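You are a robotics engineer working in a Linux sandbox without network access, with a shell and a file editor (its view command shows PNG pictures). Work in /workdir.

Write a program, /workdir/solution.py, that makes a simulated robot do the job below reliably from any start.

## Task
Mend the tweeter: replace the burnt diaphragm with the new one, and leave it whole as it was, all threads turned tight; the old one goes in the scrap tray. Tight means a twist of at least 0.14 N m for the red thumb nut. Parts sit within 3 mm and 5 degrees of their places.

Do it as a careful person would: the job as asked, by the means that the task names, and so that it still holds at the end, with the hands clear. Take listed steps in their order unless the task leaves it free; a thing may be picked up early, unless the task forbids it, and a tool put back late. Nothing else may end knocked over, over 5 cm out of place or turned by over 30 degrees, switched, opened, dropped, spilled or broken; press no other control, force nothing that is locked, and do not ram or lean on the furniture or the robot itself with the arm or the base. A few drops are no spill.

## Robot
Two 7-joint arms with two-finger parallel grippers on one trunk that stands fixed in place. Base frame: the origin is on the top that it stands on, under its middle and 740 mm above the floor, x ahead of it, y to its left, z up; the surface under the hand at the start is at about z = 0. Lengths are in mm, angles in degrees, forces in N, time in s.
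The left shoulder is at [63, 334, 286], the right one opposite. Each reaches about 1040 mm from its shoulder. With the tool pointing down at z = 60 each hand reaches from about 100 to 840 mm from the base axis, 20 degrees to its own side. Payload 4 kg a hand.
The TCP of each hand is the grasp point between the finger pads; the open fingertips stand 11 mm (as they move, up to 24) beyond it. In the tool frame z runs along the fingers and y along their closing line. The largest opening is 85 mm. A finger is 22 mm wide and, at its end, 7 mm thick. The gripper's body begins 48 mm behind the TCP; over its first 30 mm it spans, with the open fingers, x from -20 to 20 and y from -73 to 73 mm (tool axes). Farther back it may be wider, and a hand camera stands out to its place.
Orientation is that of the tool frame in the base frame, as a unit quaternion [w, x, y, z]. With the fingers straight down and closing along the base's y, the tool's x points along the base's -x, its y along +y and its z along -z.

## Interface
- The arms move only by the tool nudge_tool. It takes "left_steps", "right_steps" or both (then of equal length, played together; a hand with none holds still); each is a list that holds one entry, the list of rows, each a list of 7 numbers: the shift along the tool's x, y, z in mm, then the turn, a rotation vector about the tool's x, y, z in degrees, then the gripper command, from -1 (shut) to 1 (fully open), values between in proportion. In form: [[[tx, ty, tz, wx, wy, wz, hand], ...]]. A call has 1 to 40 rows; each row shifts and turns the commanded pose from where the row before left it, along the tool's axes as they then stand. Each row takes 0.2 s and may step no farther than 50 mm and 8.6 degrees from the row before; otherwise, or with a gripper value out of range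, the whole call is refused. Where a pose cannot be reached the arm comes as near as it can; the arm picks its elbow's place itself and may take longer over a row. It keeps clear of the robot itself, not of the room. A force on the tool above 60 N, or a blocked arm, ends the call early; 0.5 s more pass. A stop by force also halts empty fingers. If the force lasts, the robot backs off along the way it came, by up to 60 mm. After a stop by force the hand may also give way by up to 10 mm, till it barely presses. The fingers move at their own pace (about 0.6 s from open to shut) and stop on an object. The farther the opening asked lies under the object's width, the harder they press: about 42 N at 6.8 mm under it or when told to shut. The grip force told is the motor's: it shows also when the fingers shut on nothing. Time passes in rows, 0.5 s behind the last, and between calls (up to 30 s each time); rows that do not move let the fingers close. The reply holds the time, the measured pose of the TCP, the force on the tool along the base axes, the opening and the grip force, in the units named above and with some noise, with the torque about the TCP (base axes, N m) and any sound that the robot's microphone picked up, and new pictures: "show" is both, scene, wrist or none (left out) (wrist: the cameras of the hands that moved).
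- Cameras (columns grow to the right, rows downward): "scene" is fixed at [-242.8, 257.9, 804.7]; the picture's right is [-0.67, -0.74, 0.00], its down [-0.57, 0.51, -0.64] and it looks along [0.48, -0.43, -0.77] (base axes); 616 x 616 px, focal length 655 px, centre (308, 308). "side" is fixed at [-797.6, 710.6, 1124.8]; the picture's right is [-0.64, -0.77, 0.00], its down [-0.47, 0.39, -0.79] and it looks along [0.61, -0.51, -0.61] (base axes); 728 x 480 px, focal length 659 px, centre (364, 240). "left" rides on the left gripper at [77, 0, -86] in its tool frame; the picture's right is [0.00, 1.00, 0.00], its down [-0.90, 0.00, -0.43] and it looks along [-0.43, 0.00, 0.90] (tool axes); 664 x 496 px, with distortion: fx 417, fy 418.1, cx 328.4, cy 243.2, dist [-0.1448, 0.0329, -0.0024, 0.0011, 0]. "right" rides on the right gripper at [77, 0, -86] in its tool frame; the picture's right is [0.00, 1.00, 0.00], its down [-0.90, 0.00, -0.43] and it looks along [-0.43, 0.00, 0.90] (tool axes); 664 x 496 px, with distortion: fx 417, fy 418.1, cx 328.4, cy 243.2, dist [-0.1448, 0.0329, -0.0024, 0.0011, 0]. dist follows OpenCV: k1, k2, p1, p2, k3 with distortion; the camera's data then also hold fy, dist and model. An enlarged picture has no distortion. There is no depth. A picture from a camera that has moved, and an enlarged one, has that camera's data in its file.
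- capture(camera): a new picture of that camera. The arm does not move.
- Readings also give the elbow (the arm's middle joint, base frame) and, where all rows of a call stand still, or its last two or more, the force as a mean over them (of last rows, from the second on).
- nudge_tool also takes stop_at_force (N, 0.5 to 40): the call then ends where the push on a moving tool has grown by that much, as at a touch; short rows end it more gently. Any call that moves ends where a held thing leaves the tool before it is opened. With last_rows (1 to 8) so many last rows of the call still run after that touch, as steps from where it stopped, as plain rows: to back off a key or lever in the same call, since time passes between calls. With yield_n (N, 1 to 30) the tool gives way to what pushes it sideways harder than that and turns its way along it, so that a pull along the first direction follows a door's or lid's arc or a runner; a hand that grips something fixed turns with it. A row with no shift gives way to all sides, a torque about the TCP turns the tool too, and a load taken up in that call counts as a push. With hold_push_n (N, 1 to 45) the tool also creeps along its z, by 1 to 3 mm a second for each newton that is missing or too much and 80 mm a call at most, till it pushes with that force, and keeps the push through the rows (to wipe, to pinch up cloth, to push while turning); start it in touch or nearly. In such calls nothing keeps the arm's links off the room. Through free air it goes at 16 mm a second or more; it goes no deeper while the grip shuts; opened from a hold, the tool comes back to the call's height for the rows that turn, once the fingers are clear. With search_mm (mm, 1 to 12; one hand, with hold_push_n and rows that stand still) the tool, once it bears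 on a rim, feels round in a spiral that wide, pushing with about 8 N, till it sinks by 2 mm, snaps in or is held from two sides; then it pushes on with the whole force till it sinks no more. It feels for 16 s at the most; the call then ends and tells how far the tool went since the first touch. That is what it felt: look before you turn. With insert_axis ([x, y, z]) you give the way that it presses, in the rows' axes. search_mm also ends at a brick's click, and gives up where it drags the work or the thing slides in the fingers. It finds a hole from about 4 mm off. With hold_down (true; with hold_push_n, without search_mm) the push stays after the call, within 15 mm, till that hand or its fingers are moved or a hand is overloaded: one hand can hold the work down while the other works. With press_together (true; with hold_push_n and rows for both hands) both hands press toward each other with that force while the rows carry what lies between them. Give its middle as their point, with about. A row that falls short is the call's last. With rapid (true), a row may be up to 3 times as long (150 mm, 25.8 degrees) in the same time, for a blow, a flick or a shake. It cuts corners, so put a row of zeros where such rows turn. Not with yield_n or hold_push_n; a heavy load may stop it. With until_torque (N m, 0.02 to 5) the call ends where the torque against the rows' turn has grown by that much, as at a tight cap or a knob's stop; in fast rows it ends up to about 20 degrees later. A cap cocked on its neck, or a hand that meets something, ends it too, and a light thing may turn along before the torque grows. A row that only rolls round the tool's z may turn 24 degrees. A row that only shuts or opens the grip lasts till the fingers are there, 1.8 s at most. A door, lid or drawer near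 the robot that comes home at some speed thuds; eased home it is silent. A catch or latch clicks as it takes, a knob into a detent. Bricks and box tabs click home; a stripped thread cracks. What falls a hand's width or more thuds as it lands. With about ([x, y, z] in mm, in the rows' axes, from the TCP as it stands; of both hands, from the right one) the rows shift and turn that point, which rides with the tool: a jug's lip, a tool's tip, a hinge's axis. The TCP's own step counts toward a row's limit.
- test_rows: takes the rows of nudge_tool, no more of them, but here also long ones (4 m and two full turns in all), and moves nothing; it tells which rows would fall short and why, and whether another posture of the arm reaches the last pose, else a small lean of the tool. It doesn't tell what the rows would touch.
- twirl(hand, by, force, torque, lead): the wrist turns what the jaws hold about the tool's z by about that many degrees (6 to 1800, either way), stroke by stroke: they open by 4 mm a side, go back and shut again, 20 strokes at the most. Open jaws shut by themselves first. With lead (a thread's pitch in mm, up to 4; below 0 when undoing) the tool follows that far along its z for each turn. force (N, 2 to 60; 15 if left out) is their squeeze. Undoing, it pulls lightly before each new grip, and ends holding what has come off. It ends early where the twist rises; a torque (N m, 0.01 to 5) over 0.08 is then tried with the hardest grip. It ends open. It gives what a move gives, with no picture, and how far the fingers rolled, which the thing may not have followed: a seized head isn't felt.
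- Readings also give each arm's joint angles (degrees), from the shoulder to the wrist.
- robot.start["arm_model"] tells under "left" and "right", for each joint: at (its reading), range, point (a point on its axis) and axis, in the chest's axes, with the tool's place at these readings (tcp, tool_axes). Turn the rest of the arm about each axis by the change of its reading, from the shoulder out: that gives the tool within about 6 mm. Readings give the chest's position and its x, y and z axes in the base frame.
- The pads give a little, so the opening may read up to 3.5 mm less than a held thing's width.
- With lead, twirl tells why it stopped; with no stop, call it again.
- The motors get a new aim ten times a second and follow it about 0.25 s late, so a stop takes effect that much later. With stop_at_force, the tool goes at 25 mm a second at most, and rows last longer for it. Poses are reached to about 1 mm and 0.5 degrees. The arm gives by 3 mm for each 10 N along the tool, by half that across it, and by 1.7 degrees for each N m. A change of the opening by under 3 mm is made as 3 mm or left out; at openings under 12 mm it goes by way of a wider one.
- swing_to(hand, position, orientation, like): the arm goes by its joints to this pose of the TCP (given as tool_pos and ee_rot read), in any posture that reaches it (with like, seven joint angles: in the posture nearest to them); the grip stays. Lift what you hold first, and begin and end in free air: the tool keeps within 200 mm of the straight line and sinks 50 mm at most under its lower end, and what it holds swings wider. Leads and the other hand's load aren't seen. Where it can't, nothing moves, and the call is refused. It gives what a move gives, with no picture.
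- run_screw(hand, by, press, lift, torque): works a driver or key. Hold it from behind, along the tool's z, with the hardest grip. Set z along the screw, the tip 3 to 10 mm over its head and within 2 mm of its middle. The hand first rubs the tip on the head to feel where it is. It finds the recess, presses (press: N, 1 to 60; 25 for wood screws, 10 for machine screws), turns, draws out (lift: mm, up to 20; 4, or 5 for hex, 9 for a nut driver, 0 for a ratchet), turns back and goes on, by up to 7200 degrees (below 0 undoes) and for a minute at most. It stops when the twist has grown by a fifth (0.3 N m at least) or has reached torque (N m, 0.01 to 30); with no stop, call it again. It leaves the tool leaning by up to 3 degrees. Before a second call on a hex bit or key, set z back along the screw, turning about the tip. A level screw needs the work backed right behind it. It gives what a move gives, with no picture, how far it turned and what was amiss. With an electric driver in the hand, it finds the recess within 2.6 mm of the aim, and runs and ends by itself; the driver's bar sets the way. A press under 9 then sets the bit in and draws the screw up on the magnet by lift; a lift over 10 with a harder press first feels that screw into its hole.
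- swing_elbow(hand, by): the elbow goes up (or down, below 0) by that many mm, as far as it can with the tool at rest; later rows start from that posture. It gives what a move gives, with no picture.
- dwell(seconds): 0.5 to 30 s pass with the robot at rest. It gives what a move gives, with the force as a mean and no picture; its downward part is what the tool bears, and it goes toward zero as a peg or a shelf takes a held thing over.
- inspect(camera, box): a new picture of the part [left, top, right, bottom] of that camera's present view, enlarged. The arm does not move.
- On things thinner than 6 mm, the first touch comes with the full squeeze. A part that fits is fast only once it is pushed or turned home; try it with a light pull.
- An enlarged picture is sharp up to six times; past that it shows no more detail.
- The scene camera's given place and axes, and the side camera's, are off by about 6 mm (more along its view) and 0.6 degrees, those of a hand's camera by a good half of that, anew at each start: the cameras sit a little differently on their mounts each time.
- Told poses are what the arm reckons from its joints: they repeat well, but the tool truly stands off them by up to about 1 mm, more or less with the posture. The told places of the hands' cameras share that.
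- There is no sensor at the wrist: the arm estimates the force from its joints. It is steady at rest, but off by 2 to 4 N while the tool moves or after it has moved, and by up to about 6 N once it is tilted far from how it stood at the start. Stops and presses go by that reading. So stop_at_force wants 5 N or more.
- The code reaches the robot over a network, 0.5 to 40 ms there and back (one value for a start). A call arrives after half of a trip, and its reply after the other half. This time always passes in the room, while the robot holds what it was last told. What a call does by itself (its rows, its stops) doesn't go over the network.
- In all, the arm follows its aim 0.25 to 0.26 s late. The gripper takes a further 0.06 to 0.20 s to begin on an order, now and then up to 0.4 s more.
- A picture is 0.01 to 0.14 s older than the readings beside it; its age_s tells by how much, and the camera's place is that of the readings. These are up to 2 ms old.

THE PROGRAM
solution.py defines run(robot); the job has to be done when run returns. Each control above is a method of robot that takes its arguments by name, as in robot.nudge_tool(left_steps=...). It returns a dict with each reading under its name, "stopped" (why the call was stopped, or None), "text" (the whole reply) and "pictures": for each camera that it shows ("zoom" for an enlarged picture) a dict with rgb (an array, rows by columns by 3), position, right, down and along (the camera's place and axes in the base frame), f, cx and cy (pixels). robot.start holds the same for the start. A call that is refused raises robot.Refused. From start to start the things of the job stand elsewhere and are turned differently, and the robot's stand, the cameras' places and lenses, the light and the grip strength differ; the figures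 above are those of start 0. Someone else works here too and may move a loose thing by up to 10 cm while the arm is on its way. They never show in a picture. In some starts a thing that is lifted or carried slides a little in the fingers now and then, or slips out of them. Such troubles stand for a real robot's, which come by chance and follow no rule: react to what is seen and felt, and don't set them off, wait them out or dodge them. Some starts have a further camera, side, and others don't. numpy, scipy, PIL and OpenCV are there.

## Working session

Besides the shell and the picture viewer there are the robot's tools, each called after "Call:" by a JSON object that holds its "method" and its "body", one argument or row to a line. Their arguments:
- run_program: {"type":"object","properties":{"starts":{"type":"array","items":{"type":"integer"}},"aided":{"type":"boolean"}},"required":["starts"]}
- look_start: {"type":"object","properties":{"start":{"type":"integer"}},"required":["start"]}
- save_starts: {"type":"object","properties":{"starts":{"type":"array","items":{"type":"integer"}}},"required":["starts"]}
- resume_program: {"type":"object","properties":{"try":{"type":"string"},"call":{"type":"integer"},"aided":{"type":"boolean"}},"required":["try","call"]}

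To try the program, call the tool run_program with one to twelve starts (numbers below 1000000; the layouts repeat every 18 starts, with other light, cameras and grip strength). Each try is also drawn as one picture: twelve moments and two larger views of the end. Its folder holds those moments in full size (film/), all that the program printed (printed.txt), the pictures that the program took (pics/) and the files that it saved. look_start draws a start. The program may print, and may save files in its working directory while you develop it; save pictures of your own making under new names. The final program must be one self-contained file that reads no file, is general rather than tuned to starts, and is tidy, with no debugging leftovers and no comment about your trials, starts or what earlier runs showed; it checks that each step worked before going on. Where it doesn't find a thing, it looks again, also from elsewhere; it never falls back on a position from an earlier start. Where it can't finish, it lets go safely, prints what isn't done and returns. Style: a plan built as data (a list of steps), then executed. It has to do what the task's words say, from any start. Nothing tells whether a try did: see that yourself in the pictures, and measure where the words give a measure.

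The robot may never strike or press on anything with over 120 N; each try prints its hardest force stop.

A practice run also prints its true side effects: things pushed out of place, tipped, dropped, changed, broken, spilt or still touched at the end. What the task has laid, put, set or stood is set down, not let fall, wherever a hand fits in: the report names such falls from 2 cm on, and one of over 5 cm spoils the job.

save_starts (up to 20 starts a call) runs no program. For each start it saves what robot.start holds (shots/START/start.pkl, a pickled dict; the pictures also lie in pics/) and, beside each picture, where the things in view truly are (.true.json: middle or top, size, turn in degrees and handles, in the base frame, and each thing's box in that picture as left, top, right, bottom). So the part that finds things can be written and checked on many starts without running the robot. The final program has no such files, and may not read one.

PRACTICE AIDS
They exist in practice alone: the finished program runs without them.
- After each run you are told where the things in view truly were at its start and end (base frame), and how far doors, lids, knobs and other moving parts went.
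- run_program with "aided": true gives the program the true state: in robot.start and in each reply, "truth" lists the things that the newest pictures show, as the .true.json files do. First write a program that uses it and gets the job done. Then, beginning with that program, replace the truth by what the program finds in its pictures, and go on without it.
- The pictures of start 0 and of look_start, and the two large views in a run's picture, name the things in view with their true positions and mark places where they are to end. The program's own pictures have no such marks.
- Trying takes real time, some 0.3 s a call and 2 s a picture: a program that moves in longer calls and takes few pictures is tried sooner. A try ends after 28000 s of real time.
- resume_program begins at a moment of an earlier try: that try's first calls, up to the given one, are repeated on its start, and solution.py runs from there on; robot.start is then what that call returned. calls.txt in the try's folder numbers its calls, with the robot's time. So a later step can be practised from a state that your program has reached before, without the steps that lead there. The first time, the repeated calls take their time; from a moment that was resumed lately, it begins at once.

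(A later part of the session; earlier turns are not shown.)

```bash
cd /workdir; cat src/e_arm.py src/f_bench.py
```

```text
# ---------------------------------------------------------------- the arms

UPPER_ARM, FOREARM, WRIST = 420.8, 314.4, 309.5
WIDEST = 85.0
DOWN = np.diag([1.0, -1.0, -1.0])


def tool_axes(azimuth, lean=0.0, up=UP):
    """Fingers against up, the camera on the side of the azimuth; a lean above 0 raises the camera."""
    return turn(tilt_vector(up)) @ turn(UP * azimuth) @ DOWN @ turn((0, lean, 0))


def azimuth_of(tool):
    return yaw_of(tool @ pose(axes=DOWN))


def rolled(tool, angle):
    return tool @ pose(axes=turn(UP * angle))


def fingertip(opening):
    """How far the fingertips stand beyond the TCP."""
    return math.sqrt(57.5 ** 2 - (opening / 2 - 5.5) ** 2) - 33


def hand_points(opening):
    """Points on the outside of the hand, in the tool's frame."""
    half, tip = opening / 2, fingertip(opening)
    finger = [(half, tip), (half + 7, tip), (half + 14, tip - 14), (half + 24, tip - 36), (min(half + 38, 73), -48)]
    points = [(x, side * y, z) for y, z in finger for x in (-11, 0, 11) for side in (-1, 1)]
    points += [(x, y, -48) for x in (-20, 20) for y in (-30, 0, 30)]
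    points += [(x, y, z) for x in (55, 78, 100) for y in (-22, 0, 22) for z in (-70, -115)]
    points += [(85, y, z) for y in (-45, 0, 45) for z in (-150, -200)]
    points += [radius * heading(angle) + UP * z for angle in range(0, 360, 45)
               for radius, z in ((40, -80), (46, -130), (48, -190), (48, -250), (55, -310))]
    return np.array(points, float)


class Arm:
    """One arm with its hand and camera. Rows count from the commanded pose, so that is kept as aim."""

    def __init__(self, robot, side):
        self.robot, self.side = robot, side
        self.sign = 1 if side == "right" else -1
        joints = np.array(robot.start["arm_model"][side]["point"][:2]) + robot.start["chest position"]
        self.shoulder = np.array([*joints[0, :2], joints[1, 2]])
        self.held = self.grip = None
        self.note(robot.start)
        self.aim, self.opening = self.pose, min(self.gap, WIDEST)
        self.lens = robot.start["pictures"].get(side) or robot.capture(camera=side)["pictures"][side]
        camera = View(self.lens)
        self.mount = inverse(self.pose) @ pose(camera.eye, camera.axes)
        self.fix, self.gains, self.calibrated = np.zeros(6), None, False

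    def note(self, reply):
        w, x, y, z = reply[f"{self.side}_ee_rot"]
        self.pose = pose(reply[f"{self.side}_tool_pos"], Rotation.from_quat([x, y, z, w]).as_matrix())
        self.gap = reply[f"{self.side}_finger_gap"]
        if self.held:
            self.held.pose = self.pose @ self.grip
        return reply

    def call(self, control, **arguments):
        try:
            return getattr(self.robot, control)(**arguments)
        except self.robot.Refused as refusal:
            raise Trouble(f"{control} was refused: {refusal}") from None

    def rows(self, goals, step=30.0, swing_step=None):
        rows, here = [], self.aim
        for goal in goals:
            way = goal[:3, 3] - here[:3, 3]
            swing = Rotation.from_matrix(here[:3, :3].T @ goal[:3, :3]).as_rotvec(degrees=True)
            spin = swing_step or (23.9 if np.linalg.norm(way) + np.linalg.norm(swing[:2]) < 1e-5 else 8.0)
            count = math.ceil(max(np.linalg.norm(way) / step, np.linalg.norm(swing) / spin, 1))
            for k in range(count):
                shift = (here[:3, :3] @ turn(swing * k / count)).T @ way / count
                rows.append(np.round([*shift, *swing / count, 2 * self.opening / WIDEST - 1], 4).tolist())
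            here = goal
        return rows

    def move(self, *goals, step=30.0, touch=None):
        """Go through the poses. With touch, stop at that force, and tell whether it came."""
        rows = self.rows(goals, step)
        options = {"stop_at_force": touch} if touch else {}
        for first in range(0, len(rows), 40):
            start = self.aim
            reply = self.note(self.call("nudge_tool", **{f"{self.side}_steps": [rows[first:first + 40]]}, **options))
            for row in rows[first:first + 40]:
                self.aim = self.aim @ pose(row[:3], turn(row[3:6]))
            stopped = reply["stopped"] or ""
            touched = "row's line" in stopped
            short = "out of reach" in reply["text"]
            if touched:
                way = unit(self.aim[:3, 3] - start[:3, 3])
                self.aim = pose(start[:3, 3] + way * (way @ (self.pose[:3, 3] - start[:3, 3])), self.aim[:3, :3])
            elif stopped or short:
                self.aim = self.pose
            if self.held and self.gap < self.held.width - 4:
                part, self.held = self.held, None
                part.lost = True
                raise Trouble(f"the {part.name} slipped out of the fingers")
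            if touched:
                return True
            if stopped or short:
                raise Trouble(f"the {self.side} arm did not get there: {stopped or 'out of reach'}")
        return False

    def reaches(self, *goals):
        """Whether the arm can go through the poses without meeting a limit or the robot itself."""
        goals = goals[::-1][::math.ceil(len(goals) / 38)][::-1]
        rows = self.rows(goals, step=1000, swing_step=180)
        return "fall short" not in self.call("test_rows", **{f"{self.side}_steps": [rows]})["text"]

    def steer(self, goal, **options):
        """Move by as much as the measured pose lies off the goal, which takes out the joints' friction."""
        return self.move(pose(self.aim[:3, 3] + goal[:3, 3] - self.pose[:3, 3], goal[:3, :3]), **options)

    def rise(self, by, **options):
        return self.move(shifted(self.aim, UP * by), **options)

    def roll(self, angle, rise=0.0):
        """Turn about the tool's z, clockwise as seen from above, and rise half way."""
        middle = rolled(self.aim, angle / 2)
        lifted = [shifted(middle, UP * rise)] if rise else []
        self.move(middle, *lifted, shifted(rolled(middle, angle / 2), UP * rise))

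    def free_roll(self, tool, direction):
        """How far the tool can roll that way from this pose without the arm meeting a limit or the robot."""
        return next((angle for angle in (160, 135, 110, 85, 60, 35)
                     if self.reaches(tool, rolled(tool, direction * angle))), 0)

    def set_jaws(self, opening):
        self.opening = float(np.clip(opening, 0, WIDEST))
        self.move(self.aim)

    def swing_to(self, tool):
        """Go by the joints, into the posture with the elbow up."""
        out = apply(tool, -UP * WRIST) - self.shoulder
        span = np.linalg.norm(out)
        elbow = 180 - math.degrees(math.acos((UPPER_ARM ** 2 + FOREARM ** 2 - span ** 2) / (2 * UPPER_ARM * FOREARM)))
        shoulder = math.degrees(math.acos(out[2] / span)
                                - math.acos((UPPER_ARM ** 2 + span ** 2 - FOREARM ** 2) / (2 * UPPER_ARM * span)))
        like = [self.sign * bearing(out), shoulder, 0, elbow, 0, 180 - shoulder - elbow, self.sign * self.twist(tool)]
        x, y, z, w = Rotation.from_matrix(tool[:3, :3]).as_quat()
        reply = self.note(self.call("swing_to", hand=self.side, position=tool[:3, 3].tolist(),
                                    orientation=[float(q) for q in (w, x, y, z)], like=[float(q) for q in like]))
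        self.aim = self.pose if reply["stopped"] else tool

    def twirl(self, **arguments):
        reply = self.note(self.call("twirl", hand=self.side, **arguments))
        self.aim, self.opening = self.pose, self.gap
        return reply

    def outward(self, point):
        """The azimuth from the shoulder to that point; with the camera there, the wrist is in mid range."""
        return bearing(point - self.shoulder)

    def twist(self, tool):
        return wrap(azimuth_of(tool) - self.outward(tool[:3, 3]))

    def strain(self, tool):
        """By how much the pose lies outside the arm's easy reach."""
        out = apply(tool, -UP * WRIST) - self.shoulder
        span = np.linalg.norm(out)
        return max(0.0, 262 - span, span - 708, 200 - np.linalg.norm(out[:2]))

    def path(self, goal, bow):
        """Poses on the way to the goal, which bows forward by that much; the wrist keeps off its limits."""
        start = self.aim
        way = goal[:3, 3] - start[:3, 3]
        twists = self.twist(start), self.twist(goal)
        slants = tilt_vector(-start[:3, 2]), tilt_vector(-goal[:3, 2])
        swing = abs(twists[1] - twists[0]) + np.linalg.norm(slants[1] - slants[0])
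        poses = []
        for done in np.linspace(0, 1, 1 + math.ceil(max((np.linalg.norm(way) + 3 * bow) / 22, swing / 6.5, 1))):
            point = start[:3, 3] + done * way + heading(0) * bow * math.sin(math.pi * done)
            azimuth = self.outward(point) + twists[0] + done * (twists[1] - twists[0])
            poses.append(pose(point, turn(slants[0] + done * (slants[1] - slants[0])) @ tool_axes(azimuth)))
        return poses

    def held_lean(self):
        """The lean of the tool at which the held part stands upright."""
        return math.degrees(math.atan2(self.grip[0, 2], -self.grip[2, 2]))

    def level_axes(self, azimuth):
        """The tool's axes at which the held part stands upright."""
        return turn(-tilt_vector(tool_axes(azimuth) @ self.grip[:3, 2])) @ tool_axes(azimuth)

    def carrying(self, point, axes):
        """The tool's pose with these axes at which the held part's middle is over the point, its lowest edge as high."""
        carried, shape = pose(axes=axes) @ self.grip, self.held.shape
        middle, lowest = apply(carried, UP * shape.height / 2), apply(carried, shape.rims)[:, 2].min()
        return pose(point - (*middle[:2], lowest), axes)

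    def body(self):
        """Points on the hand and on what it holds, in the tool's frame."""
        points = hand_points(self.gap)
        return np.vstack([points, apply(self.grip, self.held.shape.rims[::12])]) if self.held else points

    def camera(self, tool):
        """The camera's view at that pose of the tool, for projecting."""
        right, down, along, position = (tool @ self.mount)[:3].T
        return View({**self.lens, "position": position, "right": right, "down": down, "along": along}, self.fix)

    def look(self):
        picture = self.call("capture", camera=self.side)["pictures"][self.side]
        if self.gains is None:
            self.gains = white_balance(picture)
        return View(picture, self.fix, self.gains)

    def zoom(self, point, radius):
        camera = self.camera(self.pose)
        half = np.minimum(max(radius * camera.scale(point), 42) * np.array([4 / 3, 1]), camera.size / 2 - 2)
        middle = np.clip(camera.project(point), half, camera.size - half)
        corners = [int(k) for k in (*(middle - half), *(middle + half))]
        picture = self.call("inspect", camera=self.side, box=corners)["pictures"]["zoom"]
        return View(picture, self.fix, np.ones(3) if self.gains is None else self.gains)


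# ---------------------------------------------------------------- the bench

TALLEST = 270.0


def distance_in(mask):
    """How far each cell lies inside the mask."""
    return cv2.distanceTransform(mask.astype(np.uint8), cv2.DIST_L2, 5).clip(0, 1000) * CELL


def grown(heights, by):
    return cv2.dilate(heights, band(0, by).astype(np.uint8))


class Bench:
    """What is known of the table top and of the things on it. Ground not seen as bare counts as tall."""

    def __init__(self, shoulders):
        self.parts = make_parts()
        self.tweeter = self.tray = None
        self.tweeter_lost = False
        self.bare = np.zeros(CELLS.shape[:2], bool)
        self.low = np.zeros(CELLS.shape[:2], bool)
        self.robot = np.zeros(CELLS.shape[:2], np.float32)
        for middle, radius, height in [((0, 0), 80, 125), ((0, 0), 40, 900)] + [(s, 65, 900) for s in shoulders]:
            self.robot[within(middle, radius)] = height

    def add(self, view, point, reach):
        """Note the ground that the view shows round the point."""
        near = within(point, reach)
        self.bare |= near & (from_above(view, "table", 0) > 0.5)
        self.low |= near & (from_above(view, "slate", 8) > 0.5)

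    def seat_of(self, part):
        return self.tweeter @ upright(part.seat[0], 0, part.seat[1])

    def put_tweeter(self, place):
        """Note where the tweeter stands, and with it all that sits on it."""
        old, self.tweeter, self.tweeter_lost = self.tweeter, levelled(place, 0), False
        for part in self.parts.values():
            if part.seated:
                part.pose = self.seat_of(part) if old is None else self.tweeter @ inverse(old) @ part.pose

    def assembly(self):
        seated = [part for part in self.parts.values() if part.seated]
        return Shape("any", *MAGNET.columns, *(c for part in seated for c in part.shape.columns_at(*part.seat)))

    def solids(self, but=()):
        """The (shape, pose) pairs of the magnet and of the parts whose place is known."""
        parts = [(p.shape, p.pose) for p in self.parts.values() if p.pose is not None and not p.lost and p not in but]
        return parts + ([] if self.tweeter is None else [(MAGNET, self.tweeter)])

    def tray_edge(self):
        """How far each cell lies outside the tray."""
        local = (CELLS - self.tray[:2, 3]) @ self.tray[:2, :2]
        return (abs(local) - TRAY_SIZE[:2] / 2).max(-1)

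    def ground(self):
        """The cells that bear nothing tall: the broad stretches of table seen so far, with the things known on them."""
        for shape, place in self.solids():
            self.low |= within(place[:2, 3], shape.radius + (35 if shape is MAGNET else 15))
        if self.tray is not None:
            self.low |= self.tray_edge() < 15
        seen = (self.bare | self.low).astype(np.uint8)
        for operation, radius in ((cv2.MORPH_CLOSE, 4.5), (cv2.MORPH_OPEN, 13)):
            seen = cv2.morphologyEx(seen, operation, band(0, radius).astype(np.uint8))
        _, labels, sizes, _ = cv2.connectedComponentsWithStats(seen)
        return (labels > 0) & (sizes[labels, cv2.CC_STAT_AREA] > (220 / CELL) ** 2)

    def heights(self, but=()):
        return np.maximum(np.clip(3 * (distance_in(~self.ground()) - 6), 0, TALLEST), self.known_heights(but))

    def known_heights(self, but=()):
        heights = np.zeros(CELLS.shape[:2], np.float32)
        if self.tray is not None:
            edge = self.tray_edge()
            heights[edge < 0] = np.where(edge[edge < 0] > -6, TRAY_SIZE[2], 4)
        for shape, place in self.solids(but):
            slope = math.sin(math.radians(tilt(place)))
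            for x, z0, z1, _, outer in shape.layers:
                ends = apply(place, [(x, 0, z0), (x, 0, z1)])
                spot = within(ends.mean(0), outer + slope * (z1 - z0) / 2)
                heights[spot] = np.maximum(heights[spot], ends[:, 2].max() + slope * outer)
        if self.tweeter_lost:
            heights = np.maximum(heights, 95 * within(self.tweeter[:2, 3], MAGNET.radius + 100))
        return heights

    def crowding(self, but=()):
        """A function that tells how badly some points run into, or come close to, what stands on the table."""
        tight = np.maximum(self.heights(but), self.robot)
        loose = [grown(tight, by) for by in (5, 14)]

        def crowding(points):
            cells, total = cell_of(points), 0.0
            for heights, weight in zip([tight] + loose, (8.0, 2.0, 0.6)):
                depths = np.clip(heights[cells] + 0.5 - points[:, 2], 0, 30)
                total += weight * (depths.max() + 0.05 * depths.sum())
            return total
        return crowding

    def free_spots(self, room, but=()):
        """Bare spots with that much room round them, the handiest first."""
        clear = cv2.morphologyEx(self.bare.astype(np.uint8), cv2.MORPH_CLOSE, np.ones((3, 3))) > 0
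        space = distance_in(clear & (self.heights(but) + grown(self.robot, 90) == 0))
        margin = np.minimum(distance_in(self.ground()), 110)
        cost = np.linalg.norm(CELLS - self.tweeter[:2, 3], axis=-1) - 0.8 * margin + 6 * np.maximum(room + 12 - space, 0)
        fits = (space >= room)[::3, ::3]
        return CELLS[::3, ::3][fits][np.argsort(cost[::3, ::3][fits])]
```

```bash
cd /workdir; cat src/g_job.py
```

```text
# ---------------------------------------------------------------- moving, looking, picking and placing

HOVER = 45.0
AHEAD = np.array([350.0, 0.0, 0.0])
WORK_AREA = 430.0  # searches keep this near the tweeter, away from the furniture round the table
FAR_VIEW, NEAR_VIEW = (440,), (185, 260, 340, 420)  # the camera's distances, the best first
LEAST_LEAN, MOST_LEAN = -32.0, 66.0
THREAD = 6.0 * 360  # the turn that takes a nut from its seat to the end of its stud; the pitch is 1 mm


class Worker:
    """The robot's basic skills. One arm works at a time while the other is parked."""

    def __init__(self, robot):
        self.robot = robot
        self.arms = [Arm(robot, "left"), Arm(robot, "right")]
        self.arm = self.main = None
        self.bench = Bench([arm.shoulder for arm in self.arms])
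        self.parts = self.bench.parts
        self.swapped = False

    def arm_for(self, point):
        return min(self.arms, key=lambda arm: abs(np.linalg.norm((point - arm.shoulder)[:2]) - 430))

    def other(self, arm):
        return self.arms[arm is self.arms[0]]

    def arm_to_take(self, point):
        """The main arm, unless the point is too far for it or too close by the other arm."""
        own, others = (np.linalg.norm((point - arm.shoulder)[:2]) for arm in (self.main, self.other(self.main)))
        suits = own < others or (own < 790 and others > 170)
        return self.main if suits != self.swapped else self.other(self.main)

    def use(self, arm, point):
        """Park the other arm, turned farther aside if the work lies close by it."""
        if arm is not self.arm:
            idle = self.other(arm)
            aside = 60 if np.linalg.norm((point - idle.shoulder)[:2]) < 380 else 25
            for each, azimuth, z in ((idle, -idle.sign * aside, 450), (arm, arm.sign * 25, 380)):
                each.opening = WIDEST
                goal = pose((*(each.shoulder + 300 * heading(azimuth))[:2], z), tool_axes(azimuth))
                if each is self.arm:
                    self.travel(pose((*(each.shoulder + 330 * heading(each.sign * 25))[:2], 345), tool_axes(each.sign * 25)))
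                each.rise(max(0.0, 345 - each.aim[2, 3]))
                each.swing_to(goal)
            self.arm = arm
            if self.main and not arm.calibrated:
                whole = all(part.seated for part in self.parts.values() if part.shape is NUT)
                self.calibrate_on(self.bench.tweeter, NUT_PAIR if whole else self.bench.assembly())

    def calibrate_on(self, place, shape):
        """Look at the tweeter from several sides, which tells its place and the camera's true mounting."""
        arm, sightings = self.arm, []
        for twists in (None, (0,), (100, 80, 60), (-100, -80, -60)):
            top = apply(place, UP * shape.height)
            try:
                if twists:
                    self.face(top, NEAR_VIEW, twists)
                else:
                    self.overview(top)
            except OutOfReach:
                continue
            view = arm.zoom(top, 76)
            shifts = layered(grid(11, 1), unit(view.eye - top), np.arange(-12, 13, 4))
            place = sweep(shape, place, [view], shifts, range(-8, 9, 2) if not sightings else (-1, 0, 1))
            place, match = refine(shape, place, [view], (5, 5, 8, 0.5, 0.5, 3))
            sightings.append((view, place))
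            arm.fix, place, miss = calibrate(sightings)
            if match < 0.5 or miss > 6:
                arm.fix = np.zeros(6)
                return False
            if not self.main:
                self.bench.put_tweeter(place)
            self.bench.add(arm.look(), top, 450)
        arm.calibrated = len(sightings) > 2
        return arm.calibrated

    def ranked(self, options, opening, hover=0.0, but=()):
        """The tool poses of the (pose, cost) options, the handiest first, by reach and by room for the hand."""
        arm, crowding, points = self.arm, self.bench.crowding(but), hand_points(opening)
        costs = []
        for tool, own in options:
            twist, strain = abs(arm.twist(tool)), max(arm.strain(tool), arm.strain(shifted(tool, UP * hover)))
            costs.append(own + 4 * strain + 0.06 * twist + 2 * max(0.0, twist - 125) + crowding(apply(tool, points)))
        return [options[k][0] for k in np.argsort(costs) if costs[k] < min(costs) + 100]

    def route(self, goal, *beyond):
        """Poses that lead to the goal, no higher than it takes to clear what stands on the way; None if there are none."""
        arm = self.arm
        points, heights = arm.body(), self.bench.heights()
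        fingers = points[:, 2] > -50
        floor = np.maximum(grown(heights, 15) + 10, HOVER - 3)
        for bow in (0, 50, 110):
            path, lifts = arm.path(goal, bow), []
            for tool in path:
                world = apply(tool, points)
                needed = np.where(fingers, floor[cell_of(world)], heights[cell_of(world)]) - world[:, 2]
                lifts.append(max(0.0, min(needed.max(), TALLEST + 50 - tool[2, 3])))
            lifts = [max(lifts[max(k - 1, 0):k + 2]) for k in range(len(lifts))]
            poses = [shifted(tool, UP * lift) for tool, lift in zip(path, lifts)]
            poses = poses[0 if lifts[0] else 1:] + ([goal] if lifts[-1] else [])
            if arm.reaches(*poses, *beyond):
                return poses
        return None

    def choose(self, options, opening, hover=0.0, but=()):
        """The handiest option that the arm can get to, and the route to where it hovers over it."""
        tools = self.ranked(options, opening, hover, but)
        for rank in (0, 1, 2, 3, 5, 7, 10, 14, 20, 28, 40):
            route = rank < len(tools) and self.route(shifted(tools[rank], UP * hover), tools[rank])
            if route:
                return tools[rank], route
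        raise OutOfReach(f"the {self.arm.side} arm finds no way there")

    def approach(self, options, opening, hover=0.0, but=()):
        tool, route = self.choose(options, opening, hover, but)
        self.arm.move(*route)
        return tool

    def travel(self, goal):
        self.approach([(goal, 0)], self.arm.opening)

    def face(self, point, distances, twists=range(-120, 121, 20), lean=0.0, first=None):
        """Aim the hand's camera at the point, from another side than the first view."""
        arm, options = self.arm, []
        outward = arm.outward(point)
        for distance, twist, slant in itertools.product(distances, twists, (0, 12, -12, 24, -24)):
            axes = tool_axes(outward + twist, lean, turn(heading(outward - 90) * slant) @ UP)
            tool = pose(point - axes @ apply(arm.mount, distance * unit(np.array([0, -0.08, 1]))), axes)
            parallax = 90 if first is None else between(first.eye - point, (tool @ arm.mount)[:3, 3] - point)
            options.append((tool, 0.3 * distance + 0.4 * abs(slant) + 2 * max(0.0, 32 - parallax)))
        if not arm.held:
            arm.opening = WIDEST
        self.approach(options, arm.opening)

    def overview(self, point):
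        self.face(np.array([*point[:2], 0.0]), FAR_VIEW, lean=25)
        return self.arm.look()

    def two_views(self, point, radius):
        """Close pictures of the point from two sides."""
        self.face(point, NEAR_VIEW)
        first = self.arm.zoom(point, radius)
        self.face(point, NEAR_VIEW, first=first)
        return [first, self.arm.zoom(point, radius)]

    def fixed_views(self):
        cameras = [name for name in ("scene", "side") if name in self.robot.start["pictures"]]
        pictures = [self.robot.capture(camera=name)["pictures"][name] for name in cameras]
        return [View(picture, gains=white_balance(picture)) for picture in pictures]

    def search(self, spot, hint):
        """Yield the poses that spot sees: first from over the hint, then where the fixed cameras point, then all round."""
        bench, tried = self.bench, []
        centre = AHEAD if bench.tweeter is None else bench.tweeter[:3, 3]
        middle = centre if hint is None else hint

        def at_hand(point):
            return point[0] > 60 and np.linalg.norm((point - centre)[:2]) < WORK_AREA and not bench.robot[cell_of(point)]

        def likeliest(views):
            sightings = [sighting for view in views for sighting in spot(view) if at_hand(sighting[1][:3, 3])]
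            sightings.sort(key=lambda sighting: 0.002 * min(apart(sighting[1], pose(middle)), 200) - sighting[0])
            return [place for _, place in sightings[:4]]

        def lookouts():
            if hint is not None:
                yield hint
            yield from (place[:3, 3] for place in likeliest(self.fixed_views()))
            yield from (middle + reach * heading(angle + reach) for reach in (130, 300) for angle in range(0, 360, 72))

        for point in filter(at_hand, lookouts()):
            try:
                view = self.overview(point)
            except OutOfReach:
                continue
            for place in likeliest([view]):
                if sum(apart(place, other) < 15 for other in tried) < 2:
                    tried.append(place)
                    bench.add(view, place[:3, 3], 240)
                    yield place

    def find_tweeter_again(self):
        bench, shape, old = self.bench, self.bench.assembly(), self.bench.tweeter
        self.use(self.main, old[:3, 3])
        for place in self.search(spot_magnet, old[:3, 3]):
            bench.put_tweeter(upright(*place[:2, 3], 0, yaw_of(old)))
            views = self.two_views(apply(place, UP * PLATE), 85)
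            place = sweep(shape, bench.tweeter, views, grid(14, 0.8))
            place = sweep(shape, place, views, grid(1.6, 0.8), np.arange(-180, 180, 1.5))
            place, match = refine(shape, place, views, (3, 3, 0.5, 0, 0, 3))
            bench.put_tweeter(place if match > 0.42 else old)
            if match > 0.42:
                return
            bench.tweeter_lost = True
        bench.tweeter_lost = False
        raise Missing("the tweeter is nowhere to be seen")

    def find_tray(self, hint=None):
        for place in self.search(spot_tray, hint):
            self.bench.tray = place
            return
        raise Missing("the scrap tray is nowhere to be seen")

    def spotter(self, part):
        """A function that spots the part in a view, and no like part that is known to lie elsewhere."""
        twins = [other.pose for other in self.parts.values() if other is not part and other.shape is part.shape
                 and not other.lost]

        def spot(view):
            ground = self.bench.ground()
            sightings = spot_part(view, part.shape, 0, ground) + [
                sighting for sighting in spot_part(view, part.shape, PLATE + 10, ground)
                if apart(sighting[1], self.bench.tweeter) < MAGNET.radius + 10]
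            sights = [(twin[:3, 3], view.project(apply(twin, UP * 8))) for twin in twins]
            return [(score, place) for score, place in sightings if all(
                np.linalg.norm(view.project(apply(place, UP * 8)) - pixel) > 12 * view.scale(at) for at, pixel in sights)]
        return spot

    def examine(self, part, near):
        """Work out from two sides how the part lies near that point, if it does."""
        bench, seat = self.bench, self.bench.seat_of(part)
        point = np.array([*near[:2], min(bench.known_heights([part])[cell_of(near)], 80) + 8])
        views = self.two_views(point, part.shape.radius + 38)
        place, match = fit_lying(part.shape, point, seat, views, bench.solids(but=[part]))
        if match < 0.85 * part.match:
            return False
        highest, steepest = (8, 15) if part.shape is NUT else (2, 4)
        part.seated = apart(place, seat) < 3.5 and -2 < place[2, 3] - seat[2, 3] < highest and tilt(place) < steepest
        part.pose, part.lost = place, False
        if part.seated or tilt(place) < 4:
            part.pose = levelled(place, 0 if part.heights.min() < 2 else place[2, 3])
        return True

    def find(self, part):
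        """Look for the part, first where it was last known to be."""
        bench, hint = self.bench, None if part.pose is None else part.middle
        if bench.tweeter_lost:
            self.find_tweeter_again()
        spotted = (place[:3, 3] for place in self.search(self.spotter(part), hint))
        for point in itertools.chain(() if hint is None else (hint,), spotted):
            with contextlib.suppress(OutOfReach):
                self.use(self.arm_to_take(point), point)
                if self.examine(part, point):
                    return
        raise Missing(f"the {part.name} is nowhere to be seen")

    def measure(self, part, reach=9.0):
        """Fit the part where it is believed to lie, from where the hand is. Returns None if it isn't there."""
        view = self.arm.zoom(part.middle, part.shape.radius + reach + 6)
        others = self.bench.solids(but=[part])
        if shown_share(part.shape, part.pose, [view], others)[1] < 0.35:
            return part.pose
        place = sweep(part.shape, part.pose, [view], grid(reach, 0.6), (0,) if part.shape.round else range(-6, 7, 2), others)
        place, match = refine(part.shape, place, [view], (3, 3, 0.1, 0.1, 0.1, 3), others=others)
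        return place if match >= part.match else None

    def grasps(self, part):
        """The (tool pose, cost) options for taking the part as it lies."""
        axis, slant = part.pose[:3, 2], tilt(part.pose)
        outward, yaw = self.arm.outward(part.middle), yaw_of(part.pose)
        azimuths, leans, up = outward + np.arange(-135, 136, 15), (0, 8, -8, 16, -16, 24, -24, 32), UP
        low = apply(part.pose, UP * part.grip_height)
        if slant > 60 and part.shape is COVER:
            raise Trouble("the cover lies with its knob out of reach")
        if slant < 45 or part.shape is COVER:
            up = axis
            if not part.shape.round:
                azimuths = (yaw + 90, yaw - 90)
            elif part.seated:
                azimuths = (outward,) if part.shape is NUT else (yaw, yaw + 180)
        else:
            low = np.array([*part.middle[:2], max(part.heights.min() + 2.5, part.middle[2] - 12)])
            if slant < 160:
                azimuths = (bearing(axis), bearing(axis) + 180)
            leans = (LEAST_LEAN, -24, -16, -8, 0, 8, 16)
        options = []
        for azimuth in azimuths:
            for lean in (0,) if part.seated else leans:
                axes = tool_axes(azimuth, lean, up)
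                pad = low + up * 11 * (math.cos(math.radians(lean)) + abs(math.sin(math.radians(lean))))
                tool = pose(pad - axes[:, 2] * (fingertip(part.width) - 11), axes)
                held_lean = math.degrees(math.atan2(axis @ axes[:, 0], -axis @ axes[:, 2]))
                beyond = max(0.0, held_lean - MOST_LEAN, LEAST_LEAN - held_lean)
                options.append((tool, 1.5 * (abs(lean) if up is axis else beyond)))
        return options

    def reach_for(self, part):
        """Bring the open fingers round the part, after a last look at it."""
        bench, opening = self.bench, part.width + (12 if part.shape is NUT else 16)
        for _ in range(5):
            if bench.tweeter_lost:
                self.find_tweeter_again()
            if part.lost:
                self.find(part)
            self.use(self.main if part.seated else self.arm_to_take(part.middle), part.middle)
            arm = self.arm
            arm.opening = opening
            tool = self.approach(self.grasps(part), opening, HOVER, but=[part])
            place = self.measure(part)
            if place is not None and (part.seated or apart(place, part.pose) < 7):
                break
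            self.doubt(part)
        else:
            raise Trouble(f"the {part.name} can't be made out")
        if part.seated:
            spin = 0 if part.shape.round else wrap(yaw_of(place) - yaw_of(bench.tweeter), 180)
            bench.put_tweeter(shifted(bench.tweeter @ upright(0, 0, 0, spin), place[:3, 3] - part.pose[:3, 3]))
        part.pose = place
        tool = min((option for option, _ in self.grasps(part)), key=lambda option: np.linalg.norm((option - tool)[:3, :3]))
        if arm.move(shifted(tool, UP * 7), step=5, touch=8) or arm.steer(tool, step=3.5, touch=8):
            if arm.pose[2, 3] > tool[2, 3] + 2.5:
                self.doubt(part)
                raise Trouble(f"the fingers met something on their way to the {part.name}")
        return tool

    def doubt(self, part):
        """Note that the part has to be looked for, or at first the tweeter that it should sit on."""
        part.doubted = part.seated and not part.doubted
        self.bench.tweeter_lost |= part.doubted
        part.seated, part.lost = part.doubted, not part.doubted

    def close_on(self, part, squeeze=7.0):
        self.arm.set_jaws(part.width - squeeze)
        if not part.width - 3.5 < self.arm.gap < part.width + 2.5:
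            self.doubt(part)
            raise Trouble(f"the jaws did not close on the {part.name}")

    def hold(self, part):
        """Note that the part now goes with the hand; the jaws have centred and squared it."""
        arm = self.arm
        grip = inverse(arm.pose) @ part.pose
        middle = apply(grip, UP * part.shape.height / 2) * (1, 0, 1)
        axis = unit(grip[:3, 2] * (1, 0, 1))
        axes = turn(np.degrees(np.cross(grip[:3, 2], axis))) @ grip[:3, :3]
        arm.held, arm.grip = part, pose(middle - axis * part.shape.height / 2, axes)
        part.seated = False

    def pulls_free(self):
        """Pull lightly on the gripped nut, and tell whether it follows."""
        arm = self.arm
        start, height = arm.aim, arm.pose[2, 3]
        arm.move(pose((*start[:2, 3], height + 4), start[:3, :3]))
        free = arm.pose[2, 3] > height + 1.5
        if not free:
            arm.move(start)
        return free

    def stroke_ends(self, tool):
        """The least and the most twist of the wrist at that pose over a nut."""
        ends = -self.arm.free_roll(tool, 1), self.arm.free_roll(tool, -1)
        if ends[1] - ends[0] < 60:
            raise Trouble("the wrist has no room to turn the nut")
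        return ends

    def regrip(self, nut, twist):
        self.arm.set_jaws(nut.width + 8)
        self.arm.roll(self.arm.twist(self.arm.aim) - twist)
        self.close_on(nut)

    def wind_off(self, nut, tool):
        """Undo the nut stroke by stroke, and end with it between the fingers."""
        arm = self.arm
        arm.move(tool)
        least, most = self.stroke_ends(tool)
        self.close_on(nut, squeeze=nut.width)
        turned = 360 * (nut.pose[2, 3] - NUT_SEAT)
        while turned < 2 * THREAD:
            angle = most - arm.twist(arm.aim)
            if turned < THREAD:
                angle = min(angle, THREAD + 90 - turned)
            rise = np.clip(THREAD - turned, 0, angle) / 360
            arm.roll(-angle, rise)
            turned += angle
            nut.pose = shifted(nut.pose, UP * rise)
            height = arm.pose[2, 3]
            if turned > THREAD - 250 and self.pulls_free():
                nut.pose = shifted(nut.pose, UP * (arm.pose[2, 3] - height))
                return
            self.regrip(nut, least)
        raise Trouble(f"the {nut.name} doesn't come off")

    def pick(self, part):
        tool = self.reach_for(part)
        if part.seated and part.shape is NUT:
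            self.wind_off(part, tool)
        else:
            self.close_on(part)
        rise = part.engagement + 6 if part.seated else 10
        self.hold(part)
        self.arm.rise(rise, step=8)

    def check_grip(self):
        """See how the part now lies between the fingers."""
        arm, part = self.arm, self.arm.held
        place, match = fit_held(part.shape, part.pose, arm.zoom(part.middle, part.shape.radius + 10), arm.pose[:3, :3])
        if match < 0.85 * part.match:
            raise Trouble(f"the {part.name} can't be made out between the fingers")
        arm.grip, part.pose = inverse(arm.pose) @ place, place

    def lower(self, tool, beyond=4.0):
        """Sink straight down to that pose and on till something bears. Returns how far above the pose that was."""
        arm = self.arm
        if not arm.move(shifted(arm.aim, UP * (tool[2, 3] - beyond - arm.pose[2, 3])), step=2, touch=5):
            return -math.inf
        return arm.pose[2, 3] - tool[2, 3]

    def let_go(self):
        arm, part = self.arm, self.arm.held
        arm.held = None
        arm.set_jaws(part.width + 12)
        arm.rise(HOVER, step=15)
        return part

    def set_down(self, options, support):
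        """Lower the held part by the handiest of the options, and let go once it rests."""
        arm, part = self.arm, self.arm.held
        tool = self.approach(options, part.width + 12, HOVER - 2, but=[part])
        touched = arm.move(shifted(tool, UP * 8), step=5, touch=6)
        early = arm.pose[2, 3] - tool[2, 3] if touched else self.lower(tool, beyond=9)
        if not -8 < early < 12 + min(tilt(part.pose), 6):
            self.bench.bare[within(part.middle, part.shape.radius)] = False
            arm.rise(HOVER)
            raise Trouble(f"the {part.name} found no rest there")
        self.let_go()
        self.swapped = False
        place = None
        if tilt(part.pose) < 20 and abs(early) < 3:
            part.pose = levelled(part.pose, support)
            place = self.measure(part, reach=14)
        part.pose, part.lost = part.pose if place is None else place, place is None

    def set_aside(self):
        """Put the held part on a bare spot, upright or as near to that as the wrist allows."""
        arm, part = self.arm, self.arm.held
        wanted = arm.held_lean()
        lean = next((float(np.clip(angle, LEAST_LEAN, MOST_LEAN)) for angle, slack in (
            (wanted, 28), (wanted - math.copysign(90, wanted), 6), (wrap(wanted + 180), 30))
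            if LEAST_LEAN - slack <= angle <= MOST_LEAN + slack), 0.0)
        leaning = abs(lean) > 20 or abs(wanted) > 45
        room = part.shape.radius + (34 if leaning else 20 if part.shape is NUT else 14)
        spots = [spot for spot in self.bench.free_spots(room, but=[part])
                 if all(290 < np.linalg.norm(spot - each.shoulder[:2]) < 640 for each in (arm, self.main))]
        if not spots:
            self.bench.add(self.overview(self.bench.tweeter[:3, 3]), self.bench.tweeter[:3, 3], 450)
            raise Trouble(f"no room to put the {part.name} down")
        points = [np.array([*spot, 0]) for spot in (spots[:300:10] if leaning else spots[:40:4])]
        twists = range(-40, 41, 20) if leaning else range(-120, 121, 20)
        self.set_down([(arm.carrying(point, tool_axes(arm.outward(point) + twist, lean)), 0.3 * rank)
                       for rank, point in enumerate(points) for twist in twists], 0)

    def recover(self, trouble):
        """After trouble: put down what is held, open the fingers and draw back."""
        arm = self.arm
        if arm is None:
            return
        self.swapped ^= isinstance(trouble, OutOfReach) and not arm.held
        for _ in range(4):
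            try:
                if arm.held:
                    arm.rise(max(0.0, min(arm.held.engagement, 100 - arm.held.pose[2, 3])), step=8)
                    self.set_aside()
                else:
                    arm.set_jaws(max(arm.opening, arm.gap + 10))
                    arm.rise(max(0.0, min(HOVER, 160 - arm.aim[2, 3])), step=15)
                return
            except Trouble as further:
                print(f"  {further}")
```

```bash
cd /workdir; cat src/h_steps.py
```

```text
# ---------------------------------------------------------------- the steps of the repair

TIGHT = 0.28  # N m, twice the least that counts as tight


class Repair(Worker):
    """The steps. Each may be run again after trouble, and goes on from how things then stand."""

    def find_tweeter(self):
        sightings = [sighting for view in self.fixed_views() for sighting in spot_tweeter(view)]
        hint = max(sightings, key=lambda sighting: sighting[0])[1][:3, 3] if sightings else None
        self.use(self.arm_for(AHEAD if hint is None else hint), AHEAD if hint is None else hint)
        for place in self.search(spot_tweeter, hint):
            self.use(self.arm_for(place[:3, 3]), place[:3, 3])
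            if self.calibrate_on(place, NUT_PAIR):
                self.main = self.arm
                return
        raise Missing("the tweeter is nowhere to be seen")

    def bring_near(self, name):
        """Find the part, and hand it on by way of the table if only the other arm can take it."""
        part = self.parts[name]
        if part.lost:
            self.find(part)
        if self.arm_to_take(part.middle) is not self.main:
            self.pick(part)
            self.set_aside()

    def take_off(self, name):
        """End with the part on the table, out of the way of the work on the tweeter."""
        part = self.parts[name]
        for _ in range(4):
            if part.lost:
                self.find(part)
            if apart(part.pose, self.bench.tweeter) > MAGNET.radius and part.heights.max() < 50:
                return
            self.pick(part)
            self.set_aside()
        raise Trouble(f"the {name} is still on the tweeter")

    def in_tray(self, part):
        return self.bench.tray_edge()[cell_of(part.middle)] < -20 and part.middle[2] < TRAY_SIZE[2] + 5

    def scrap(self, name):
        part, bench = self.parts[name], self.bench
        if part.lost:
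            self.find(part)
            self.find_tray(bench.tray[:3, 3])
        if self.in_tray(part):
            return
        self.pick(part)
        arm = self.arm
        for _ in range(3):
            outward, level = arm.outward(bench.tray[:3, 3]), wrap(arm.held_lean(), 180)
            options = [(arm.carrying(apply(bench.tray, (x, y, 4)), tool_axes(outward + twist, lean)),
                        min(abs(lean - level), 40) + 0.3 * math.hypot(x, y))
                       for x in (-24, -12, 0, 12, 24) for y in (-12, 0, 12) for twist in range(-90, 91, 15)
                       for lean in range(-24, 17, 8)]
            tool = self.approach(options, part.width + 12, HOVER - 2, but=[part])
            sightings = spot_tray(arm.look())
            if not sightings:
                self.set_aside()
                self.find_tray(bench.tray[:3, 3])
                raise Trouble("the scrap tray had been moved")
            moved = apart(bench.tray, sightings[0][1]) > 9 or abs(wrap(yaw_of(inverse(bench.tray) @ sightings[0][1]), 180)) > 12
            if not moved:
                break
            bench.tray = sightings[0][1]
        self.set_down([(tool, 0)], 4)
        if part.lost:
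            self.find(part)
        if not self.in_tray(part):
            raise Trouble(f"the {name} is not in the tray")

    def pick_upright(self, part):
        """End with the part held level in the main hand, by way of the table if it lies awkwardly."""
        for _ in range(6):
            self.pick(part)
            if self.arm is self.main and abs(self.arm.held_lean()) < 5:
                return
            self.set_aside()
        raise Trouble(f"the {part.name} won't stand upright")

    def line_up(self, part, azimuth, z):
        """Look past the held part at what it goes onto. Returns the tool's pose for the part's underside at z there."""
        arm, bench = self.arm, self.bench

        def goal():
            askew = 0 if part.shape.round else yaw_of(bench.tweeter) - yaw_of(pose(axes=arm.level_axes(azimuth)) @ arm.grip)
            return arm.carrying(np.array([*bench.seat_of(part)[:2, 3], z]), arm.level_axes(azimuth + wrap(askew, 180)))

        back, rise = {NUT: (4, 30), COVER: (60, 72)}.get(part.shape, (48, 48))
        self.travel(shifted(goal(), UP * rise - back * heading(azimuth)))
        self.check_grip()
        if between(arm.grip[:3, 2], -UP) > 10:
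            raise Trouble(f"the {part.name} has turned between the fingers")
        view = arm.zoom(apply(bench.seat_of(part), UP * 5), {NUT: 22, COVER: 66}.get(part.shape, 42))
        others, spin = [(part.shape, part.pose)], 0 if part.shape.round else 3
        place = sweep(part.mate, bench.tweeter, [view], grid(10, 0.5), np.arange(-2 * spin, 2 * spin + 1), others)
        place, match = refine(part.mate, place, [view], (3, 3, 0.1, 0, 0, spin), others=others)
        if match < 0.45:
            bench.tweeter_lost = True
            raise Trouble(f"the seat of the {part.name} is not where it was")
        bench.put_tweeter(place)
        return goal()

    def land(self, tool, engagement):
        """Come down on that pose in short steps, each aimed anew. Returns how far above it the part bears."""
        self.arm.move(pose((*tool[:2, 3], self.arm.aim[2, 3]), tool[:3, :3]))
        for above in (12, 7.5, 4.5, 2):
            if self.arm.steer(shifted(tool, UP * (engagement + above)), step=4, touch=6):
                return self.arm.pose[2, 3] - tool[2, 3]
        return self.lower(tool)

    def put_on(self, name):
        part = self.parts[name]
        if not part.seated:
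            self.pick_upright(part)
            arm, seat = self.arm, self.bench.seat_of(part)
            options = []
            for side in (0, 180):
                tool = arm.carrying(seat[:3, 3], tool_axes(yaw_of(seat) + side + (0 if part.shape.round else 90)))
                reversed_ = not part.shape.round and (tool @ arm.grip)[:3, 0] @ seat[:3, 0] < 0
                options.append((tool, 15 * reversed_))
            azimuth = azimuth_of(self.choose(options, part.width + 12, 60, but=[part])[0])
            for miss in ((0, 0), (1, 0), (-1, 0), (0, 1), (0, -1)):
                tool = self.line_up(part, azimuth, part.seat[1])
                if abs(self.land(tool @ pose((*miss, 0)), part.engagement)) < 2.8:
                    break
                arm.move(shifted(arm.aim, UP * (tool[2, 3] + part.engagement + 8 - arm.aim[2, 3])), step=8)
            else:
                raise Trouble(f"the {name} doesn't go into its seat")
            self.let_go()
        self.check_seated(part)

    def check_seated(self, part):
        seat, others = self.bench.seat_of(part), self.bench.solids(but=[part])
        views = self.two_views(apply(seat, UP * part.shape.height), part.shape.radius + 8)
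        play = 6 if part.shape is NUT else 2.4  # tightening a nut may drag the whole tweeter along
        place = sweep(part.shape, seat, views, layered(grid(play + 0.6, 0.6), UP, np.arange(-1, 7)), others=others)
        place, match = refine(part.shape, place, views, (3, 3, 3, 5, 5, 0 if part.shape.round else 3), others=others)
        sunk = apart(place, seat) < play and abs(place[2, 3] - seat[2, 3]) < 1.8 and tilt(place) < 3.5
        if sunk and match > 0.85 * part.match:
            part.pose, part.seated, part.lost = levelled(place, seat[2, 3]), True, False
            return
        part.pose, part.seated, part.lost = place, False, True
        raise Trouble(f"the {part.name} is not down in its seat")

    def start_thread(self, nut):
        """Set the nut on its stud and turn it till the thread holds."""
        self.pick_upright(nut)
        arm = self.arm
        top = np.array([*self.bench.seat_of(nut)[:2, 3], NUT_SEAT + THREAD / 360])
        tool = arm.carrying(top, tool_axes(arm.outward(top)))
        self.travel(shifted(tool, UP * 30))
        least, most = self.stroke_ends(tool)
        for miss in ((0, 0), (0.9, 0), (-0.9, 0), (0, 0.9), (0, -0.9)):
            tool = self.line_up(nut, arm.outward(top) + most, top[2])
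            early = self.land(tool @ pose((*miss, 0)), 2)
            if abs(early) < 3.5:
                stud = upright(*nut.pose[:2, 3])
                start = pose((*arm.aim[:2, 3], tool[2, 3] - 1), arm.aim[:3, :3])
                arm.move(*(stud @ upright(0, 0, -angle / 360, -angle) @ inverse(stud) @ start
                           for angle in np.linspace(0, most - least, math.ceil((most - least) / 7.9) + 1)))
                if not self.pulls_free():
                    self.let_go()
                    nut.pose = shifted(self.bench.seat_of(nut), UP * (THREAD - (most - least)) / 360)
                    nut.seated = True
                    return
            arm.rise(14, step=8)
        raise Trouble(f"the {nut.name} doesn't catch on its thread")

    def screw_on(self, name):
        nut = self.parts[name]
        if not nut.seated:
            self.start_thread(nut)
        tool, arm = self.reach_for(nut), self.arm
        if not nut.seated:
            raise Trouble(f"the {name} has come off its stud")
        least, most = self.stroke_ends(tool)
        while nut.pose[2, 3] > NUT_SEAT + 0.25:
            angle = min(most - least, 360 * (nut.pose[2, 3] - NUT_SEAT - 0.2))
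            self.regrip(nut, max(least + angle, min(most, angle + 60)))
            arm.roll(angle, -angle / 360)
            nut.pose = shifted(nut.pose, -UP * angle / 360)
        stops = 0
        for _ in range(5):
            reply = arm.twirl(by=400, force=20, torque=TIGHT, lead=1)
            stops = stops + 1 if "torque asked for" in reply["text"] else 0
            if stops == 2:
                break
            arm.move(shifted(arm.aim, UP * max(0.0, tool[2, 3] - THREAD / 360 - arm.aim[2, 3])))
        else:
            raise Trouble(f"the {name} doesn't come tight")
        arm.opening = nut.width + 12
        arm.rise(HOVER, step=15)
        self.check_seated(nut)

    def check_scrap(self, name):
        part = self.parts[name]
        self.find_tray(self.bench.tray[:3, 3])
        sightings = spot_part(self.arm.look(), part.shape, 4, self.bench.ground())
        if not any(self.bench.tray_edge()[cell_of(place[:3, 3])] < -20 for _, place in sightings):
            part.lost = True
            self.scrap(name)

    def draw_back(self):
        self.overview(self.bench.tweeter[:3, 3])


Step = namedtuple("Step", "title action arguments")

PLAN = [
    Step("find the tweeter", Repair.find_tweeter, ()),
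    Step("find the scrap tray", Repair.find_tray, ()),
    Step("have the new diaphragm within reach", Repair.bring_near, ("new diaphragm",)),
    Step("take off the first nut", Repair.take_off, ("first nut",)),
    Step("take off the second nut", Repair.take_off, ("second nut",)),
    Step("take off the cover", Repair.take_off, ("cover",)),
    Step("take off the clamp ring", Repair.take_off, ("clamp ring",)),
    Step("put the burnt diaphragm in the scrap tray", Repair.scrap, ("burnt diaphragm",)),
    Step("seat the new diaphragm", Repair.put_on, ("new diaphragm",)),
    Step("put the clamp ring back", Repair.put_on, ("clamp ring",)),
    Step("put the cover back", Repair.put_on, ("cover",)),
    Step("screw the first nut tight", Repair.screw_on, ("first nut",)),
    Step("screw the second nut tight", Repair.screw_on, ("second nut",)),
    Step("see that the burnt diaphragm is still in the tray", Repair.check_scrap, ("burnt diaphragm",)),
    Step("draw the hand back", Repair.draw_back, ()),
]
ATTEMPTS = 6


def carry_out(repair, step):
    attempts = ATTEMPTS
    while attempts > 0:
        try:
            if repair.arm and repair.arm.held:
                raise Trouble(f"the {repair.arm.held.name} is still in the hand")
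            step.action(repair, *step.arguments)
            return True
        except Trouble as trouble:
            print(f"  {trouble}")
            repair.recover(trouble)
            attempts -= trouble.weight
    return False


def run(robot):
    repair = Repair(robot)
    for number, step in enumerate(PLAN):
        print(f"{number + 1}. {step.title}")
        if not carry_out(repair, step):
            print("Not done: " + "; ".join(left.title for left in PLAN[number:]) + ".")
            return
    print("The tweeter is mended.")
```

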